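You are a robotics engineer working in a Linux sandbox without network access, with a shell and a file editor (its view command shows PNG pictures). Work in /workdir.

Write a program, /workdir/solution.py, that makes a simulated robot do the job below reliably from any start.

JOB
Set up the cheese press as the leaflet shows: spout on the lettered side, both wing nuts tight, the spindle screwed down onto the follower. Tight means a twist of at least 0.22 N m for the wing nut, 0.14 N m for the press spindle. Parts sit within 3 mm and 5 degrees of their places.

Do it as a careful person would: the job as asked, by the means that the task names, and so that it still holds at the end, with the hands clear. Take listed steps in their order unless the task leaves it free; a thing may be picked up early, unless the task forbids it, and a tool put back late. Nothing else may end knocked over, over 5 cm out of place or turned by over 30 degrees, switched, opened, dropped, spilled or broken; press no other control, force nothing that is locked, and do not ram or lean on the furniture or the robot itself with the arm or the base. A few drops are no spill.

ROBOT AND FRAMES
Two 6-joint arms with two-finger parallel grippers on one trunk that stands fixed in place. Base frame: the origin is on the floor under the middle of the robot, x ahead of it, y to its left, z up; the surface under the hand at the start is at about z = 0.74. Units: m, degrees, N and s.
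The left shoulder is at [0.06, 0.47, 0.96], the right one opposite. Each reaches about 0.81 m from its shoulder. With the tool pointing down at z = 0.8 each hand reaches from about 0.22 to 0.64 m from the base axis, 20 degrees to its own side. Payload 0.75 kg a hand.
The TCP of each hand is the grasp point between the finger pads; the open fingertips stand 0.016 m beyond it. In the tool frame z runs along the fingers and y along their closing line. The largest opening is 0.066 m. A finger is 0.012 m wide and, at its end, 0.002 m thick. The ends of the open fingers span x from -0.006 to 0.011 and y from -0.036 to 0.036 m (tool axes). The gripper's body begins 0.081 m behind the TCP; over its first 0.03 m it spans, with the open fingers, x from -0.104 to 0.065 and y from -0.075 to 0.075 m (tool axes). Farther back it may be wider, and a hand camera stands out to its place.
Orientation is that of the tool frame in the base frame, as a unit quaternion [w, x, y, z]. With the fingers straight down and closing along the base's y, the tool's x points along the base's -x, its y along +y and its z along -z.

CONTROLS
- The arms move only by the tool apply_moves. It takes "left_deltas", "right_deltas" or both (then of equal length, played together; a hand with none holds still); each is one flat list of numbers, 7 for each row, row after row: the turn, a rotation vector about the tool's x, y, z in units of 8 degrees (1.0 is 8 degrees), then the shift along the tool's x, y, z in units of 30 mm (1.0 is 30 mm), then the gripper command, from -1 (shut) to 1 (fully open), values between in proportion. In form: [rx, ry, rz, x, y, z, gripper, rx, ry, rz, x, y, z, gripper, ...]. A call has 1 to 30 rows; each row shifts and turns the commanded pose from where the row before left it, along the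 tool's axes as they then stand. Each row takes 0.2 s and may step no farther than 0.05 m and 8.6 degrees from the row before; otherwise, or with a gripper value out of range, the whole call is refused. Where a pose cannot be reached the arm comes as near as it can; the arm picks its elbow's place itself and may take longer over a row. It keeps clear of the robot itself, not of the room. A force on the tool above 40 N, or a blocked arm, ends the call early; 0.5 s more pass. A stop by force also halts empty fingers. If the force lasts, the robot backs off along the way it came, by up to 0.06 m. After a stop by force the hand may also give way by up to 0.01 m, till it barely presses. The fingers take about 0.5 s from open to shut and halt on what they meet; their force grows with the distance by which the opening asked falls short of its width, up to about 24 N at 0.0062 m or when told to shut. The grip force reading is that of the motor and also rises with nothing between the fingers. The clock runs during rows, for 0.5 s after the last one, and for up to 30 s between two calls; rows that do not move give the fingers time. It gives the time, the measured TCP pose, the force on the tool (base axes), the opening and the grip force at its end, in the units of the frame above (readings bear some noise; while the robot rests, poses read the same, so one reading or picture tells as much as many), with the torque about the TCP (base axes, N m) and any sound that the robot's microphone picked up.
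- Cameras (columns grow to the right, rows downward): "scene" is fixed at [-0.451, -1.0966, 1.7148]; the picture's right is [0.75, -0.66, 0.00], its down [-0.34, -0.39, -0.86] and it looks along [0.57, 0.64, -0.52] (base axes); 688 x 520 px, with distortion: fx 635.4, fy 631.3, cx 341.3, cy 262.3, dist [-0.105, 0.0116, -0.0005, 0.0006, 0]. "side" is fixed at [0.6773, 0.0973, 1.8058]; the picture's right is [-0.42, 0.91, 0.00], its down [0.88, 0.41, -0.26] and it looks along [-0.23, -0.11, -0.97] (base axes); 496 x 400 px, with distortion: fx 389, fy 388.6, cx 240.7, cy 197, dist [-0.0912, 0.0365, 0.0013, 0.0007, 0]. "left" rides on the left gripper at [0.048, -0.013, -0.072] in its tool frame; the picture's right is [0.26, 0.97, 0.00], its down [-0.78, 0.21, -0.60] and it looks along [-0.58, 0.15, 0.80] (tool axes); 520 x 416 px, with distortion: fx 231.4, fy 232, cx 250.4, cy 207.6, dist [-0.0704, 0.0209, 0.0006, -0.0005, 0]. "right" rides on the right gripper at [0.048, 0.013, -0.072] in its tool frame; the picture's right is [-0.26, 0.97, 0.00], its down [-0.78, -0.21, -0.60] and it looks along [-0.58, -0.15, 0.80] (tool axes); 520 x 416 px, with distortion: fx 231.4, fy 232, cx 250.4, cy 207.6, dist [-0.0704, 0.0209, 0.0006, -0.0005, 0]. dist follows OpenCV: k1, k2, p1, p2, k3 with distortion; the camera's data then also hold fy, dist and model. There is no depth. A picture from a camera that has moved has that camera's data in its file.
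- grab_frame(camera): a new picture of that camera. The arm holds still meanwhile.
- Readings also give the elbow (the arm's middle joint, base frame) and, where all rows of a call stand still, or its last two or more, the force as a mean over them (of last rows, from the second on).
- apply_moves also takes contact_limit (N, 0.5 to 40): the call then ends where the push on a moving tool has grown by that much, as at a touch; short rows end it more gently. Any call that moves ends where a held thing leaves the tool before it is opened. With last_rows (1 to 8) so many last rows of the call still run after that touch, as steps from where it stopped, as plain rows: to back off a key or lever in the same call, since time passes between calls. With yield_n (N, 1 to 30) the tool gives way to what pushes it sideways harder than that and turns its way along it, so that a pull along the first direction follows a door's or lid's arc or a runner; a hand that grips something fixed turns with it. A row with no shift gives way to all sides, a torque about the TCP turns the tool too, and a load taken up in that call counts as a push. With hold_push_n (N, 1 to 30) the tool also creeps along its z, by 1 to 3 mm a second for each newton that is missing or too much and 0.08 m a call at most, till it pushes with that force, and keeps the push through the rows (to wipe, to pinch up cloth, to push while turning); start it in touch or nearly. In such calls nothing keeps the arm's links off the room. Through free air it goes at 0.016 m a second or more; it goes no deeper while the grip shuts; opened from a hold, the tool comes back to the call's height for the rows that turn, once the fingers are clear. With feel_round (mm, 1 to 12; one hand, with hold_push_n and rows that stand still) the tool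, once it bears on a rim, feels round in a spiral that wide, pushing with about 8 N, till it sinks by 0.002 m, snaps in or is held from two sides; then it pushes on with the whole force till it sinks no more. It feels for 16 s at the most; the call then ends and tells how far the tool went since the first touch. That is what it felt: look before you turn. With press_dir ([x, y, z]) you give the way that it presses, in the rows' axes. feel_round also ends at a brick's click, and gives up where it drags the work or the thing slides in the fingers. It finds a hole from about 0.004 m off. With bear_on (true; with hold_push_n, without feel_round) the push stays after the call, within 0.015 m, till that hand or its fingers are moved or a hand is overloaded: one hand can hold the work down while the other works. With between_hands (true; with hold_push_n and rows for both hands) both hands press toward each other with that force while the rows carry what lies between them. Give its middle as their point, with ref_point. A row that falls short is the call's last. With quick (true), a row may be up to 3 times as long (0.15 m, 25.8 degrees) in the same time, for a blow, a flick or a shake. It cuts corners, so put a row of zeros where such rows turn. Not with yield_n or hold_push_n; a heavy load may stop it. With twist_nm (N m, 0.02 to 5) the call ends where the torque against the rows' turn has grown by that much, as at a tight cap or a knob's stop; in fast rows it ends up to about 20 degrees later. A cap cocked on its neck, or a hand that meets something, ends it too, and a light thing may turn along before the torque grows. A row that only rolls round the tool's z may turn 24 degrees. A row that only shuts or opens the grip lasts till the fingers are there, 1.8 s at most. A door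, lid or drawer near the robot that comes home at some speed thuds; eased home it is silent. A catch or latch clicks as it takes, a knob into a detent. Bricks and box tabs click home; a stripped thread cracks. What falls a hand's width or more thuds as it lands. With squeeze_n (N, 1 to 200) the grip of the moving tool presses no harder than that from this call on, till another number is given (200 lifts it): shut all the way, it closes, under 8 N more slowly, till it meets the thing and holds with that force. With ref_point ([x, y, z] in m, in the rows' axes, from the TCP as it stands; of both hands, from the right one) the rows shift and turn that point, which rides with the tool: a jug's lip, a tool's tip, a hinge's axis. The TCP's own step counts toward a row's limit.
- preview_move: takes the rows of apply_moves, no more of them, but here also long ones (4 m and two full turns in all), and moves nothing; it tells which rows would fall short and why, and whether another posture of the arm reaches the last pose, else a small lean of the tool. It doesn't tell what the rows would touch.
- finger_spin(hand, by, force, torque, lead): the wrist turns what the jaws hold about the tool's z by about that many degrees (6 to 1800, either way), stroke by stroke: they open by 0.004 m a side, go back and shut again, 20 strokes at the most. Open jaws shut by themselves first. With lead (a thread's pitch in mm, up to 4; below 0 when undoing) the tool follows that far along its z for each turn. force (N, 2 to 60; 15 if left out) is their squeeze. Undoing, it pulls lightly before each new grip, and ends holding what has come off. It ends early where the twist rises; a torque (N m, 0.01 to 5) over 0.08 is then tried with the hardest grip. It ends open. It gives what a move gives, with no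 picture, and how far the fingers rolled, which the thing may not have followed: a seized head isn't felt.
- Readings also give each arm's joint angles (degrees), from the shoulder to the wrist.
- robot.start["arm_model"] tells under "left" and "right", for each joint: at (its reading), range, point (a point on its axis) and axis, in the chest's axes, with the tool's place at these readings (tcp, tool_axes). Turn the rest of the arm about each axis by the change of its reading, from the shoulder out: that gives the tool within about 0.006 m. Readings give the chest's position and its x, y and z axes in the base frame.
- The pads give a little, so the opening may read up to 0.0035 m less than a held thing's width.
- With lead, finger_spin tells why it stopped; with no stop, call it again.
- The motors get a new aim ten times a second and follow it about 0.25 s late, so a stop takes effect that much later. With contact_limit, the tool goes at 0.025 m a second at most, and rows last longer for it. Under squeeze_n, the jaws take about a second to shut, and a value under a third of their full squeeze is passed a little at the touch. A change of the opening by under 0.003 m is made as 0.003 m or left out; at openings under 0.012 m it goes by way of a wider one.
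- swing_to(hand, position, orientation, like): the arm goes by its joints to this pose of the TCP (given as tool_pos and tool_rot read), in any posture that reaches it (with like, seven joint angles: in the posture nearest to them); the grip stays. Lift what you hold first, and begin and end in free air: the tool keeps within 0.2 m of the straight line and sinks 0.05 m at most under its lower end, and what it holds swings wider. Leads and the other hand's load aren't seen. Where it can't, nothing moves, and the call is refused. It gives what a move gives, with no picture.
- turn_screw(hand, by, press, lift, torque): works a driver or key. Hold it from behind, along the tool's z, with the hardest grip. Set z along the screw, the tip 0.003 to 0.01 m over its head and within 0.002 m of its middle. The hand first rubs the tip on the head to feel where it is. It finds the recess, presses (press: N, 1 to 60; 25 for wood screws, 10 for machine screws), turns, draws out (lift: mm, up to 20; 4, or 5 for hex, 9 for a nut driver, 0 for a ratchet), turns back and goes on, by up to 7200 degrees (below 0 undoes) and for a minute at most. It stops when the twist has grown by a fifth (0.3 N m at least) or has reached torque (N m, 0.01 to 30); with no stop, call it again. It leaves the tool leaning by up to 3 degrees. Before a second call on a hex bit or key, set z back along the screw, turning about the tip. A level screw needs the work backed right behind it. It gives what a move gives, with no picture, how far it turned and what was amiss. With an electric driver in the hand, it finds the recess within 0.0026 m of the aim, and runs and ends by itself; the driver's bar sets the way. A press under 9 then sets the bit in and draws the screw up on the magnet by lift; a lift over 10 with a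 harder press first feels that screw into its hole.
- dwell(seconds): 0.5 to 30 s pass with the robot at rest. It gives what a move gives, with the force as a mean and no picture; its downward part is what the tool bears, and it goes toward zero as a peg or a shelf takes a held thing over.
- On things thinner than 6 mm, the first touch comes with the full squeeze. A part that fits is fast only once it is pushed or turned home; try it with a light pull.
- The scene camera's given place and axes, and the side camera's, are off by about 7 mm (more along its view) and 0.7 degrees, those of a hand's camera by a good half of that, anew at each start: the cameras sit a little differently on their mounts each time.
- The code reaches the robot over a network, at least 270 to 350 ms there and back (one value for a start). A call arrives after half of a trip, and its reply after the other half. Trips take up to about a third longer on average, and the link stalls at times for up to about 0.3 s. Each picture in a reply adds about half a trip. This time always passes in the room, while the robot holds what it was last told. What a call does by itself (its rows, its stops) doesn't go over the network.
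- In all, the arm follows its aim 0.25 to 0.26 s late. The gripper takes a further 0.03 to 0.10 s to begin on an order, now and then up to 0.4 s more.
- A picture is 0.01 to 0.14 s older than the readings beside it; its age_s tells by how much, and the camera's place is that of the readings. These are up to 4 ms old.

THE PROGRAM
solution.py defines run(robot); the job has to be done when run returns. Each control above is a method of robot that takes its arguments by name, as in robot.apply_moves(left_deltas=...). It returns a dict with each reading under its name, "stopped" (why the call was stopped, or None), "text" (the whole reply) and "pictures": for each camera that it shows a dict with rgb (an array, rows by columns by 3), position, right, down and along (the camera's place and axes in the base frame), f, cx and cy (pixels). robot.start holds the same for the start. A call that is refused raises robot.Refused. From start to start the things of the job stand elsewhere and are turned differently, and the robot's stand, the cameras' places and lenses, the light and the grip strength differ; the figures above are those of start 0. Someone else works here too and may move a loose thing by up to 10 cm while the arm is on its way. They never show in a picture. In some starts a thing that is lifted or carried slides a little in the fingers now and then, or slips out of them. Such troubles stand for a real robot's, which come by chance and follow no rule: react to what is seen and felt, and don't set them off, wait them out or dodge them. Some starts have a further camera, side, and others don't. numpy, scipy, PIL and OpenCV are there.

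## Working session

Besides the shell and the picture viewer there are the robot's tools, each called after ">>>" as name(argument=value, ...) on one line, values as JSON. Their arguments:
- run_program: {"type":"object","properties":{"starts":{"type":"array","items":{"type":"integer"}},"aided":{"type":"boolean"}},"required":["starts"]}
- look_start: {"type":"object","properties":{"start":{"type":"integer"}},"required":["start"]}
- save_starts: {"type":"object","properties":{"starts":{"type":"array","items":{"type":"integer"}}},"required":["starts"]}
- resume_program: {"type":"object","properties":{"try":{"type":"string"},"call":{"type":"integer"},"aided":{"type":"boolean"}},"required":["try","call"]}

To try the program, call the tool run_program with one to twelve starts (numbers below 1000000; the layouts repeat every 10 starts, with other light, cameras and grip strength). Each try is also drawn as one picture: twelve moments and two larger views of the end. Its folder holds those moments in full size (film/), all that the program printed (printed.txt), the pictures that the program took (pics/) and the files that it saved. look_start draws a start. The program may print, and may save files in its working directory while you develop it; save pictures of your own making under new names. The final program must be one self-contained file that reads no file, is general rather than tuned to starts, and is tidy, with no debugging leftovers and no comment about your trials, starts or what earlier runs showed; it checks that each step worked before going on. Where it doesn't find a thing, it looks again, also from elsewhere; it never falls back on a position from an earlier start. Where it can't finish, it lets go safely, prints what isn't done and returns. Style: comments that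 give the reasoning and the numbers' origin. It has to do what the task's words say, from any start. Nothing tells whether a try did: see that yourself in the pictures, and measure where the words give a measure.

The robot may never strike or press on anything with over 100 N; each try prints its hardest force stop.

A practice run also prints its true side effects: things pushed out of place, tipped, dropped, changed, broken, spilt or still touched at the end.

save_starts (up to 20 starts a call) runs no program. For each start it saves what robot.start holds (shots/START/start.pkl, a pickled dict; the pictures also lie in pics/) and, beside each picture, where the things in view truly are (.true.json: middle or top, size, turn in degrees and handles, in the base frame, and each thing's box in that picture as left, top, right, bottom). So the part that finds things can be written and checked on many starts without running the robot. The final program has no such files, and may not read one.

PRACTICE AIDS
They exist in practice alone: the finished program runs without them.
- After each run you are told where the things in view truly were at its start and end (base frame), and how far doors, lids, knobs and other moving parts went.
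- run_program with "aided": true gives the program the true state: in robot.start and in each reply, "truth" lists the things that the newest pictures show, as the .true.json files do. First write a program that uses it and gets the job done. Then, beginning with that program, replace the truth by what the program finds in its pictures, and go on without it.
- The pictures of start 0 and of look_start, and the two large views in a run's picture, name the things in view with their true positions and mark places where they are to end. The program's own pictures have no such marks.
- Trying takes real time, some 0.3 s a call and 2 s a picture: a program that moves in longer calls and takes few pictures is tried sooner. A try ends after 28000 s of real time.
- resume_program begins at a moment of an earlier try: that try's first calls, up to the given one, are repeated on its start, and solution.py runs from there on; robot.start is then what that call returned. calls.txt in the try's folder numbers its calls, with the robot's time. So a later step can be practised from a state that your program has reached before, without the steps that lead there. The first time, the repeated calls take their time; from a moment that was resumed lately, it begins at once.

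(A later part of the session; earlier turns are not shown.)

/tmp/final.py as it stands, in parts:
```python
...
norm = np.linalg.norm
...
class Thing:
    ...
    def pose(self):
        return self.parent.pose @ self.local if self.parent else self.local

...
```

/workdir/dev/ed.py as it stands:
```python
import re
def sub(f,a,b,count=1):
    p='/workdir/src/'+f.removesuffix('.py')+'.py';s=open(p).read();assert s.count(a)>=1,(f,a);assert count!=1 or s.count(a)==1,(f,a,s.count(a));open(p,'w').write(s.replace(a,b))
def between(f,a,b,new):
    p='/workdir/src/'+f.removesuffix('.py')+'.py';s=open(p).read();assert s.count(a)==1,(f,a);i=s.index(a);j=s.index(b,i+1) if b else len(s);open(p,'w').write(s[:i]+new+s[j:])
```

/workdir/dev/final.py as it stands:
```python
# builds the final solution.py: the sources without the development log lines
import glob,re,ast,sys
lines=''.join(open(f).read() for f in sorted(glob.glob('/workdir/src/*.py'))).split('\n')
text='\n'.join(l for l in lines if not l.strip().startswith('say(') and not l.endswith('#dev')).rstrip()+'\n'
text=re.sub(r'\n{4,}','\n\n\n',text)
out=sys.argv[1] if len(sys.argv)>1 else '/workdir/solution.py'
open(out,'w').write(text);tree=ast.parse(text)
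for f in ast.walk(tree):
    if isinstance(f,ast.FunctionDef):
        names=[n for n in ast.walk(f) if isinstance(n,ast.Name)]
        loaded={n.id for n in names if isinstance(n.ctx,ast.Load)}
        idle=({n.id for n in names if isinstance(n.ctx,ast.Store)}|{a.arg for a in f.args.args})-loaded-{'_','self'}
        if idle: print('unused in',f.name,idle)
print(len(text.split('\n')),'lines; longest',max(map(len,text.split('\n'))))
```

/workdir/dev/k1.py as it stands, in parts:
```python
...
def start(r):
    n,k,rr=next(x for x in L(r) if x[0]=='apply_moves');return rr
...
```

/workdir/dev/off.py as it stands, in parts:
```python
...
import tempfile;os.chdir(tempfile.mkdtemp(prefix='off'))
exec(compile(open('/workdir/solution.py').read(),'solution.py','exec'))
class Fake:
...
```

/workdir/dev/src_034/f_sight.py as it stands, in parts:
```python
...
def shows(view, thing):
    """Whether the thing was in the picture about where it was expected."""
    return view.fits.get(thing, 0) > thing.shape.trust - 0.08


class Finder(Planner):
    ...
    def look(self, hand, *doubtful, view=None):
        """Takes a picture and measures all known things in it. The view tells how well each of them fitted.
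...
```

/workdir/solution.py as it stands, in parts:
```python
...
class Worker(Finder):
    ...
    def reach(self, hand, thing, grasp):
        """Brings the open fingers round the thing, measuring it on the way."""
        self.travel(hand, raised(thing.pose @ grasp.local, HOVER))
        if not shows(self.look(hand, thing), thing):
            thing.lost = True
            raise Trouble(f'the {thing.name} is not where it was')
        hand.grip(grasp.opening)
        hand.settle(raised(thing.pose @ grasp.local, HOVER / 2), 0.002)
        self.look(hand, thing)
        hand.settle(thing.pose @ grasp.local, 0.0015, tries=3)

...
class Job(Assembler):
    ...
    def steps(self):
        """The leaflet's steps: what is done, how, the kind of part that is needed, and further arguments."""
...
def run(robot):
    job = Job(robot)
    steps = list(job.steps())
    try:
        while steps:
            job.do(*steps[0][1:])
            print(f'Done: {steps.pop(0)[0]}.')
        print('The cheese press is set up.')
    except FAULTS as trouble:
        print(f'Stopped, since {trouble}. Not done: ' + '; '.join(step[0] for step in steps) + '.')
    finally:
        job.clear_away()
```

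View /workdir/v/p.png

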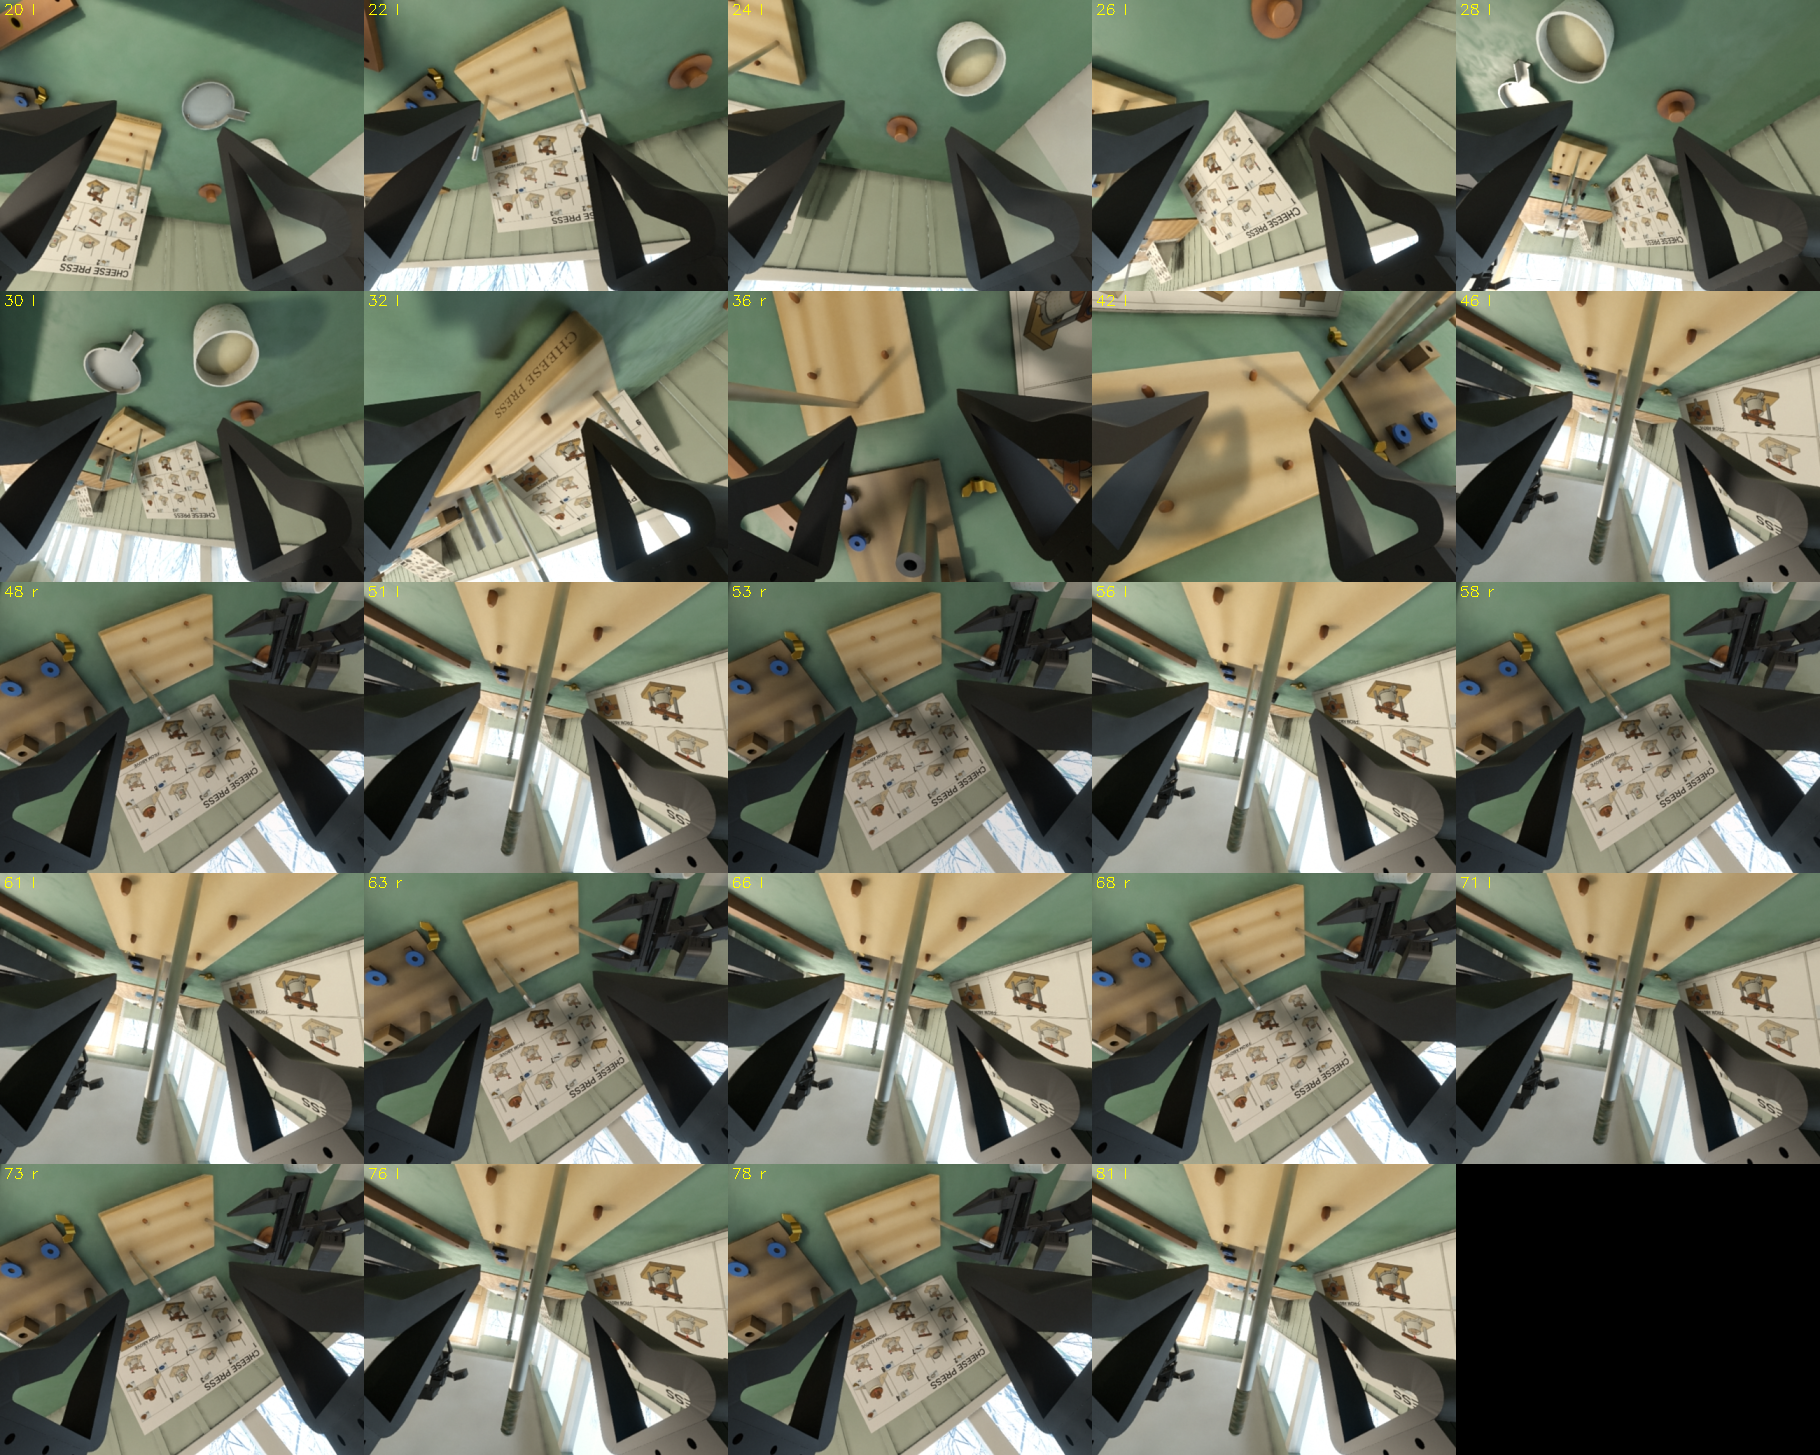

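```bash
cd /workdir; for r in $(ls runs | cut -d_ -f1 | uniq | tail -22); do n=$(ls -d runs/${r}_* | wc -l); s=$(stat -c %Y runs/${r}_*/solution.py | sort -n | head -1); e=$(stat -c %Y runs/${r}_*/calls.txt | sort -n | tail -1); b=$(stat -c %W runs/${r}_* | sort -n | head -1); echo $r n=$n $(( (e-s)/60 )) $(( (e-b)/60 ))min $(date -d @$e +%H:%M) calls $(cat runs/${r}_*/calls.txt | wc -l); done; stat -c '%n %w %y' runs/034_*/calls.txt | cut -c1-100; grep -n "picked_at\|missed" src/*.py | cut -c1-170; grep -n "def shows" -A6 src/*.py
```

```text
013 n=10 -29977359 -29977359min 00:00 calls 5072
014 n=1 -29977397 -29977397min 00:00 calls 626
015 n=1 -29977575 -29977575min 00:00 calls 646
016 n=1 -29977594 -29977594min 00:00 calls 698
017 n=1 -29977602 -29977602min 00:00 calls 642
018 n=1 -29977754 -29977754min 00:00 calls 747
019 n=1 -29977804 -29977804min 00:00 calls 735
020 n=1 -29977811 -29977811min 00:00 calls 596
021 n=10 -29977852 -29977852min 00:00 calls 6674
022 n=10 -29977928 -29977928min 00:00 calls 7696
023 n=4 -29977998 -29977998min 00:00 calls 1137
024 n=10 -29978032 -29978032min 00:00 calls 8299
025 n=10 -29978163 -29978163min 00:00 calls 10295
026 n=1 -29978746 -29978746min 00:00 calls 552
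027 n=1 -29978789 -29978789min 00:00 calls 871
028 n=12 -29978830 -29978830min 00:00 calls 10962
029 n=10 -29978963 -29978963min 00:00 calls 10783
030 n=1 -29979035 -29979035min 00:00 calls 727
031 n=1 -29979064 -29979064min 00:00 calls 739
032 n=1 -29979066 -29979066min 00:00 calls 885
033 n=1 -29979069 -29979069min 00:00 calls 730
034 n=10 -29979073 -29979073min 00:00 calls 9295
runs/034_start100/calls.txt 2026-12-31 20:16:54.579988853 +0000 1970-01-01 00:00:00.000000000 +0000
runs/034_start101/calls.txt 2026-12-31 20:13:06.619980521 +0000 1970-01-01 00:00:00.000000000 +0000
runs/034_start102/calls.txt 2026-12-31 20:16:30.511987973 +0000 1970-01-01 00:00:00.000000000 +0000
runs/034_start93/calls.txt 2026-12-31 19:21:50.195868080 +0000 1970-01-01 00:00:00.000000000 +0000
runs/034_start94/calls.txt 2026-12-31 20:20:54.879997636 +0000 1970-01-01 00:00:00.000000000 +0000
runs/034_start95/calls.txt 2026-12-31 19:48:35.951926769 +0000 1970-01-01 00:00:00.000000000 +0000
runs/034_start96/calls.txt 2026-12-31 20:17:18.203989716 +0000 1970-01-01 00:00:00.000000000 +0000
runs/034_start97/calls.txt 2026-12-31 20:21:49.583999635 +0000 1970-01-01 00:00:00.000000000 +0000
runs/034_start98/calls.txt 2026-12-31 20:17:51.903990948 +0000 1970-01-01 00:00:00.000000000 +0000
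runs/034_start99/calls.txt 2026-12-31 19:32:34.571891632 +0000 1970-01-01 00:00:00.000000000 +0000
src/c_view.py:187:    # it may have dropped; the widths of the grasps that missed it.
src/c_view.py:188:    lost, swapped, landings, missed = False, False, (), ()
src/g_skills.py:61:                    cost += 5 * thing.missed.count(grasp.width)
src/g_skills.py:81:            thing.lost, thing.missed = True, (*thing.missed, grasp.width)
src/g_skills.py:89:        thing.picked_at = thing.pose
src/j_job.py:66:        for dearest in (np.inf,) if len(thing.missed) > 1 else (1, np.inf):
src/l_run.py:14:            spots = self.free_spots([hand], thing, [yaw @ thing.picked_at for yaw in YAWS[::2]])
src/f_sight.py:23:def shows(view, thing):
src/f_sight.py-24-    """Whether the thing was in the picture about where it was expected."""
src/f_sight.py-25-    return view.fits.get(thing, 0) > thing.shape.trust - 0.08
src/f_sight.py-26-
src/f_sight.py-27-
src/f_sight.py-28-class Finder(Planner):
src/f_sight.py-29-    """Finds the things and keeps their poses up to date."""
```

```bash
cd /workdir/dev; python3 - <<'E'
from ed import *
sub('g_skills', """        if not shows(self.look(hand, thing), thing):
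            thing.lost = True
            raise""", """        # What was sought and found in the same place again is there, however little of it shows from here.
        if not shows(self.look(hand, thing), thing) and norm(thing.pose[:3, 3] - thing.doubted_at) > 0.015:
            thing.lost, thing.doubted_at = True, thing.pose[:3, 3].copy()
            raise""")
sub('c_view', """it may have dropped; the widths of the grasps that missed it.
    lost, swapped, landings, missed = False, False, (), ()""", """it may have dropped; the widths of the grasps that missed it; where a hand that came for it did not see it.
    lost, swapped, landings, missed, doubted_at = False, False, (), (), np.inf""")
E
cd ..; python3 dev/final.py; python3 -B -c "import solution; print('ok')"; diff dev/solution_034.py solution.py; for r in 014 015 018 019 023 026 027 028; do for d in runs/${r}_*; do echo $d $(( ($(stat -c %W $d/calls.txt) - $(stat -c %W $d))/60 ))min $(wc -l < $d/calls.txt); done | sort -k3 -n | tail -1; done; grep -n "def find" -A28 src/f_sight.py | head -60
```

```text
2372 lines; longest 137
ok
590,591c590,591
<     # it may have dropped; the widths of the grasps that missed it.
<     lost, swapped, landings, missed = False, False, (), ()
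---
>     # it may have dropped; the widths of the grasps that missed it; where a hand that came for it did not see it.
>     lost, swapped, landings, missed, doubted_at = False, False, (), (), np.inf
1578,1579c1578,1580
<         if not shows(self.look(hand, thing), thing):
<             thing.lost = True
---
>         # What was sought and found in the same place again is there, however little of it shows from here.
>         if not shows(self.look(hand, thing), thing) and norm(thing.pose[:3, 3] - thing.doubted_at) > 0.015:
>             thing.lost, thing.doubted_at = True, thing.pose[:3, 3].copy()
runs/014_start20 18min 626
runs/015_start20 16min 646
runs/018_start20 24min 747
runs/019_start20 6min 735
runs/023_start25 11min 286
runs/026_start63 21min 552
runs/027_start63 16min 871
runs/028_start76 76min 1258
206:    def find(self, hand, thing):
207-        """Finds a thing that may have been moved or dropped: first where it was, then all over the table."""
208-        def views():
209-            eyes = []
210-            for distance in (0.16, 0.28, 0.25):
211-                with contextlib.suppress(Trouble):
212-                    yield self.look_at(hand, thing, distance=distance + thing.shape.radius, avoid=eyes)
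213-                    eyes.append(hand.camera.pose[:3, 3])
214-            for each, scatter in itertools.product((hand, hand.partner), (0, 1)):
215-                for view in self.tour(each, scatter):
216-                    yield self.look(each, view=view)
217-
218-        for view in views():
219-            # A pose that still fits well rests on more pictures than a new one would.
220-            last, eye, margin = thing.pose, view.eye, view.fits.get(thing, 0) - thing.shape.trust
221-            found = margin < 0.2 and self.sightings(view, thing.name, thing)
222-            if found:
223-                self.adopt(thing, max(found, key=lambda sighting: sighting.merit))
224-                if norm((thing.pose - last)[:3, 3]) > 0.02:
225-                    # A new place has to hold up from another side.
226-                    view = self.look_at(self.nearest_hands(thing)[0], thing, avoid=[eye])
227-                    if not shows(view, thing):
228-                        self.attach(thing, None, NUDGED, last)
229-                        continue
230-            if found or margin > 0.1:
231-                if thing.name in TOP_MARKS:
232-                    self.find_top(hand, thing)
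233-                thing.lost = False
234-                return
--
237:    def find_top(self, hand, thing):
238-        """Turns the thing's frame over unless its mark shows on the face that is towards the camera."""
239-        mark, play, least = TOP_MARKS[thing.name]
240-        view = self.look_at(hand, thing, distance=0.14 + 0.04 * (thing.name == 'tray'), side=thing.pose[:3, 2] + 1.1 * Z)
241-        shown, hidden = sorted((np.eye(4), shift(0, 0, BAR_HEIGHT) @ turn(Y, 180)),
242-                               key=lambda flip: angle_between((thing.pose @ flip)[:3, 2], view.eye - thing.pose[:3, 3]))
243-        pose = nudged(thing.pose @ shown, view.fit(thing.shape, thing.pose @ shown, np.diag(spread(1.5, 1) ** 2)).twist)
244-        fit = view.fit(mark, pose, np.diag(spread(play, 0.7 * play) ** 2))
245-        say('top', thing.name, fit.points, fit.quality, angle_between(pose[:3, 2], view.eye - pose[:3, 3]), true(self, thing))
246-        thing.local = thing.local @ (shown if fit.quality > least else hidden)
247-
248-    def marks(self, face):
249-        """How dark the line is where the lettering would be if the base stood so; None if no hand sees there."""
250-        spots = grid(np.arange(-0.108, -0.024, 0.001), [-BASE_HALF[1]], np.linspace(0.011, 0.029, 19))
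251-        for hand in sorted(self.hands, key=lambda hand: norm(place(self.base.pose @ face, spots[0]) - SHOULDER[hand.side])):
252-            with contextlib.suppress(Trouble):
253-                self.withdraw(hand.partner)
254-                pose = self.base.pose @ face
255-                view = self.look_at(hand, self.base, place(pose, spots.mean(0)), 0.13, 0.6 * Z - pose[:3, 1])
256-                pose = self.base.pose @ face
257-                points, eye = place(pose, spots), place(inv(pose), view.eye) - spots.mean(0)
258-                hidden = np.any([shape.hides(place(inv(at), points), place(inv(at), view.eye), 0.003)
259-                                 for shape, at in self.blockers(self.base, view)], 0) | ~view.free(view.project(points))
260-                seen = ~hidden.reshape(-1, 19).any(1)
261-                say('marks', hand.side, eye, seen.mean())
262-                # Letters run together at less than 0.5 px a mm.
263-                if seen.mean() > 0.5 and -eye[1] * view.focal[0] / (eye @ eye) > 500:
264-                    shade = np.log(view.sample(view.project(points)).mean(1) + 8).reshape(-1, 19)[seen]
265-                    rows = np.median(shade - shade.mean(1, keepdims=True), 0)
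```

```bash
cd /workdir; cp solution.py dev/solution_final.py; python3 - <<'E'
s=open('/workdir/dev/solution_final.py').read()
assert s.count("steps = list(job.steps())")==1
open('/workdir/solution.py','w').write(s.replace("steps = list(job.steps())","steps = list(job.steps())[:3]").replace("print('The cheese press is set up.')","print('Shortened test ends here.')"))
E
```

```text
(no output)
```

>>> resume_program(try="034_start93", call=0)

```text
refused: call: 1 to 82 in that try
```

```bash
cd /workdir; cp dev/solution_final.py solution.py; ls runs/034_start95/film | tail -4; python3 - <<'E'
import cv2,glob,numpy as np
ims=[]
for k in (95,99):
    im=cv2.imread(f'/workdir/runs/034_start{k}/film.png');h=im.shape[0];print(im.shape)
    im=im[int(h*0.55):];ims.append(cv2.resize(im,(1400,int(im.shape[0]*1400/im.shape[1]))))
cv2.imwrite('/workdir/v/p.png',np.vstack(ims))
E
```

```text
08_769s.png
09_1056s.png
10_1237s.png
11_1434s.png
(1000, 1280, 3)
(1000, 1280, 3)
```

View /workdir/v/p.png

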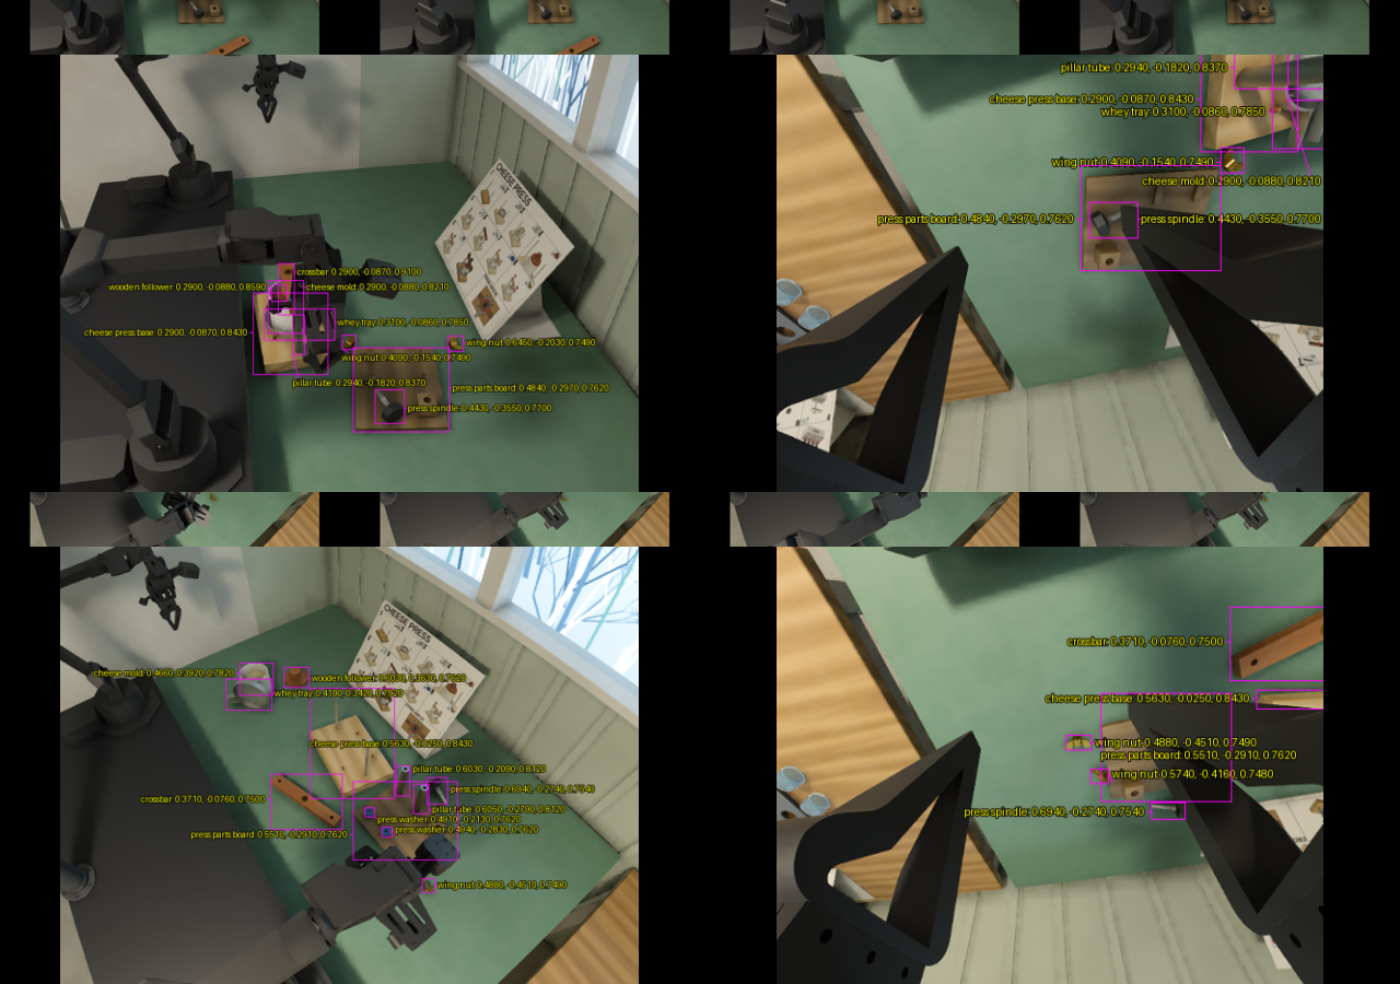

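```bash
cd /workdir; python3 - <<'E'
s=open('/workdir/dev/solution_final.py').read()
s=s.replace("steps = list(job.steps())","steps = list(job.steps())[:3]").replace("print('The cheese press is set up.')","print('Shortened test ends here.')")
s+='''

_run = run
class Wrap:
    def __init__(self, robot):
        self.robot = robot
        self.start = dict(robot.start)
        self.start['pictures'] = {side: robot.grab_frame(camera=side)['pictures'][side] for side in ('left', 'right')}
    def __getattr__(self, name):
        return getattr(self.robot, name)
def run(robot):
    _run(Wrap(robot))
'''
open('/workdir/solution.py','w').write(s)
E
grep -n "robot.start" solution.py | cut -c1-150
```

```text
83:# Link lengths and joint ranges are those of robot.start["arm_model"]. The six angles are waist, shoulder,
706:        self.parent.set(self.read_angles(robot.start))
707:        self.take(robot.start)
708:        mount = inv(self.read_pose(robot.start)) @ camera_pose(robot.start['pictures'][side])
2378:        self.start = dict(robot.start)
```

>>> resume_program(try="034_start93", call=1)

```text
start 93: the program ran to its end; ended at 495 s after 201 calls; force stops 0; side effects: none; picture: runs/035_start93/film.png
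truly, at the start (base frame, m): cheese press base middle [0.537, -0.013, 0.843], turned -91.0 degrees; whey tray middle [0.379, 0.225, 0.75], turned -178.0 degrees; cheese mold middle [0.481, 0.414, 0.782], turned -151.0 degrees; wooden follower middle [0.711, 0.349, 0.762], turned 80.0 degrees; crossbar middle [0.308, -0.192, 0.75], turned 124.0 degrees; pillar tube middle [0.585, -0.232, 0.812], turned -89.0 degrees; press washer middle [0.473, -0.234, 0.762], turned -89.0 degrees; pillar tube middle [0.587, -0.302, 0.812], turned -89.0 degrees; press washer middle [0.475, -0.304, 0.762], turned -89.0 degrees; wing nut middle [0.456, -0.191, 0.749], turned -19.0 degrees; wing nut middle [0.663, -0.248, 0.749], turned 0.0 degrees; press spindle middle [0.609, -0.427, 0.754], turned -115.0 degrees; press parts board middle [0.532, -0.313, 0.762], turned -89.0 degrees
truly, at the end (base frame, m): cheese press base middle [0.345, -0.042, 0.843], turned -34.0 degrees; whey tray middle [0.379, 0.225, 0.75], turned -178.0 degrees; cheese mold middle [0.481, 0.414, 0.782], turned -151.0 degrees; wooden follower middle [0.711, 0.349, 0.762], turned 80.0 degrees; crossbar middle [0.461, -0.534, 0.75], turned -26.0 degrees; pillar tube middle [0.585, -0.232, 0.812], turned -89.0 degrees; press washer middle [0.473, -0.234, 0.762], turned -89.0 degrees; pillar tube middle [0.587, -0.302, 0.812], turned -89.0 degrees; press washer middle [0.475, -0.304, 0.762], turned -89.0 degrees; wing nut middle [0.456, -0.191, 0.749], turned -19.0 degrees; wing nut middle [0.663, -0.248, 0.749], turned 0.0 degrees; press spindle middle [0.609, -0.427, 0.754], turned -115.0 degrees; press parts board middle [0.532, -0.313, 0.762], turned -89.0 degrees
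Done: find the parts.
Done: read the lettering.
Trying again, since the base is not where it was.
Done: bring the base within reach.
Shortened test ends here.
```

```bash
cd /workdir; cp dev/solution_final.py solution.py
```

```text
(no output)
```

```bash
cd /workdir; cmp solution.py dev/solution_final.py && echo same-as-final; diff dev/solution_034.py solution.py; tail -14 solution.py; grep -n -i -E "say\(|open\(|truth|pickle|Shortened|Wrap\b|#dev" solution.py; python3 -B -c "import solution; print('imports ok')"; wc -l solution.py
```

```text
same-as-final
590,591c590,591
<     # it may have dropped; the widths of the grasps that missed it.
<     lost, swapped, landings, missed = False, False, (), ()
---
>     # it may have dropped; the widths of the grasps that missed it; where a hand that came for it did not see it.
>     lost, swapped, landings, missed, doubted_at = False, False, (), (), np.inf
1578,1579c1578,1580
<         if not shows(self.look(hand, thing), thing):
<             thing.lost = True
---
>         # What was sought and found in the same place again is there, however little of it shows from here.
>         if not shows(self.look(hand, thing), thing) and norm(thing.pose[:3, 3] - thing.doubted_at) > 0.015:
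>             thing.lost, thing.doubted_at = True, thing.pose[:3, 3].copy()


def run(robot):
    job = Job(robot)
    steps = list(job.steps())
    try:
        while steps:
            job.do(*steps[0][1:])
            print(f'Done: {steps.pop(0)[0]}.')
        print('The cheese press is set up.')
    except FAULTS as trouble:
        print(f'Stopped, since {trouble}. Not done: ' + '; '.join(step[0] for step in steps) + '.')
    finally:
        job.clear_away()
imports ok
2371 solution.py
```

```bash
cd /workdir; python3 - <<'E'
import cv2,numpy as np
ims=[]
for k in (94,96,97,98,100,101,102):
    im=cv2.imread(f'/workdir/runs/034_start{k}/film.png')[600:]
    im=cv2.resize(im,None,fx=0.75,fy=0.75,interpolation=cv2.INTER_AREA);cv2.putText(im,str(k),(4,22),0,.7,(255,255,255),2);ims.append(im)
ims.append(np.zeros_like(ims[0]))
cv2.imwrite('/workdir/v/p.png',np.vstack([np.hstack(ims[i:i+2]) for i in range(0,8,2)]))
E
```

```text
(no output)
```

View /workdir/v/p.png

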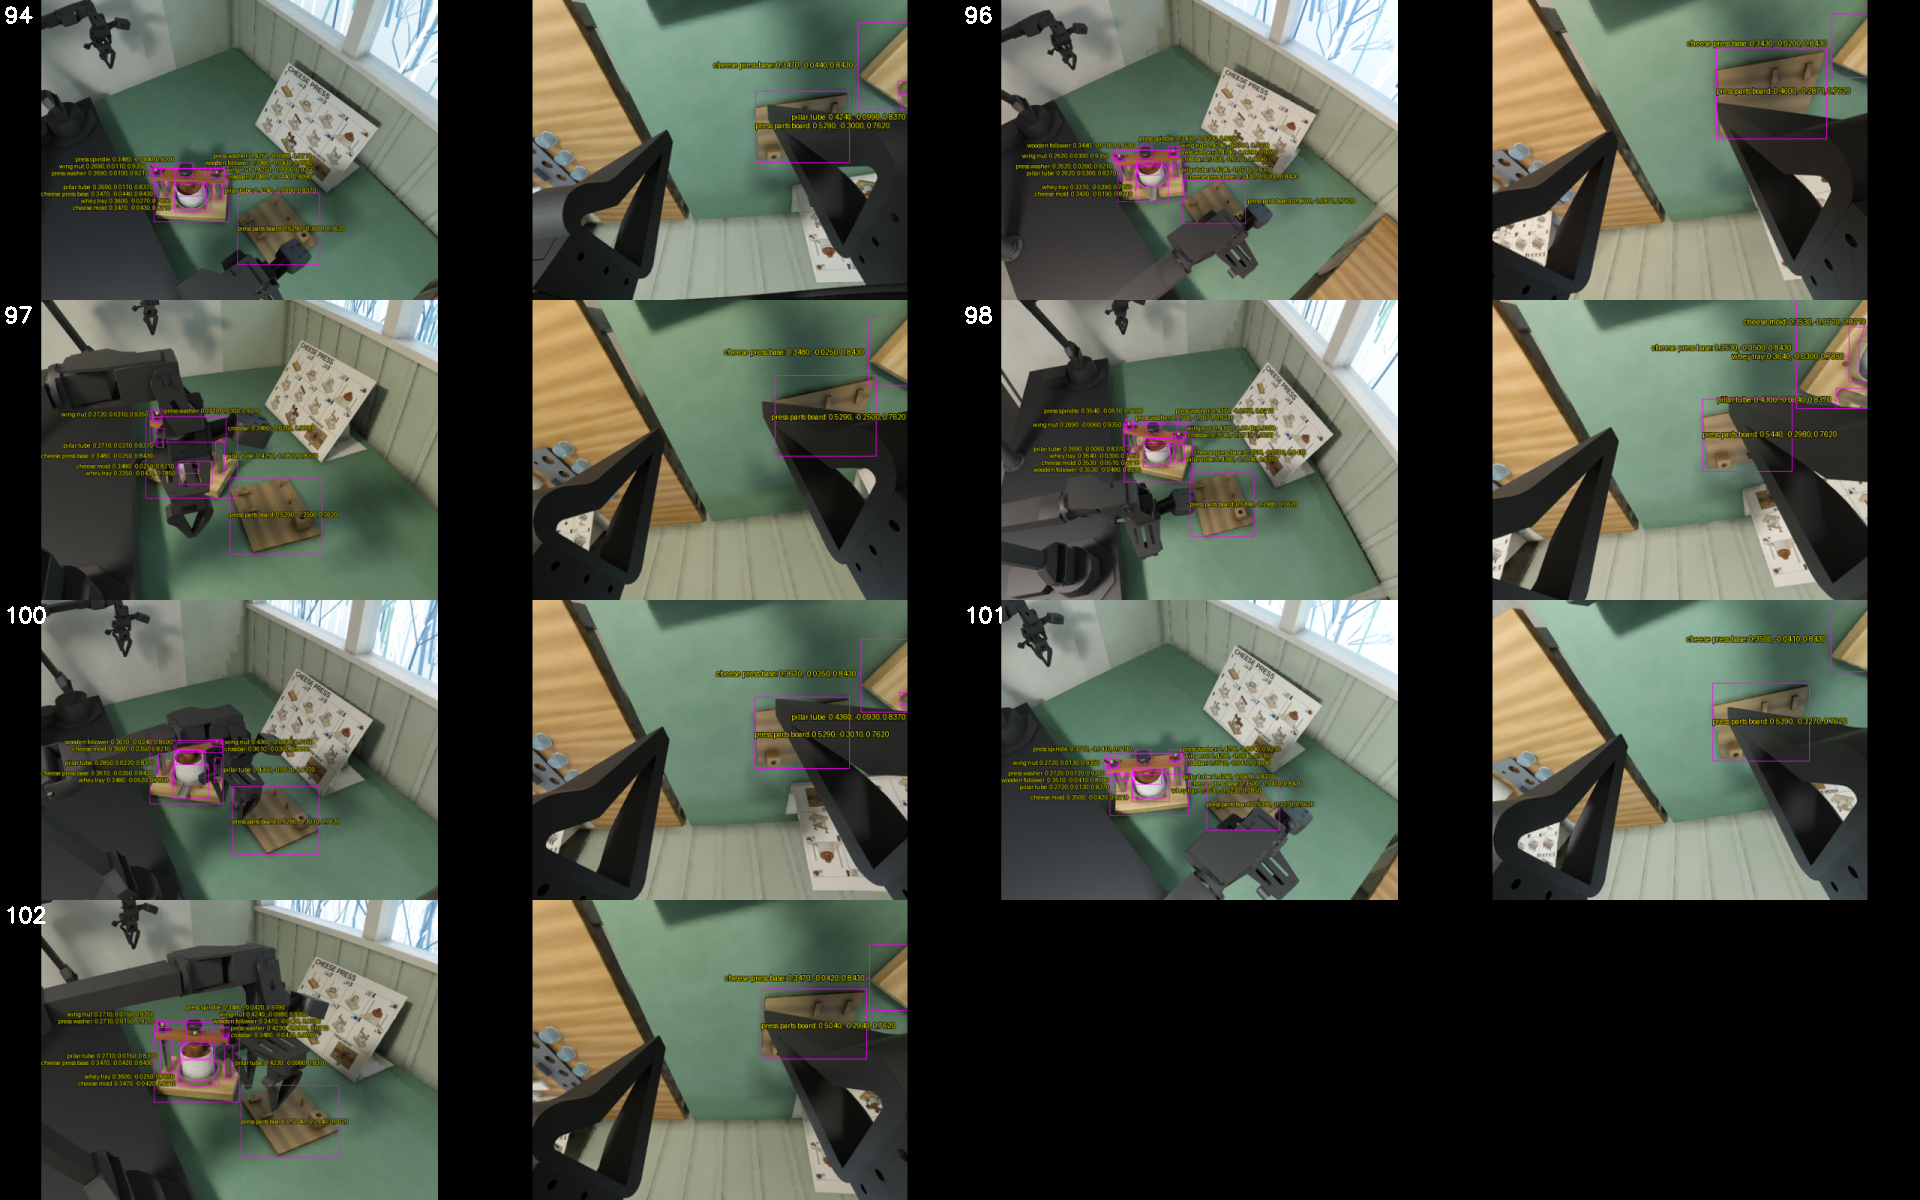

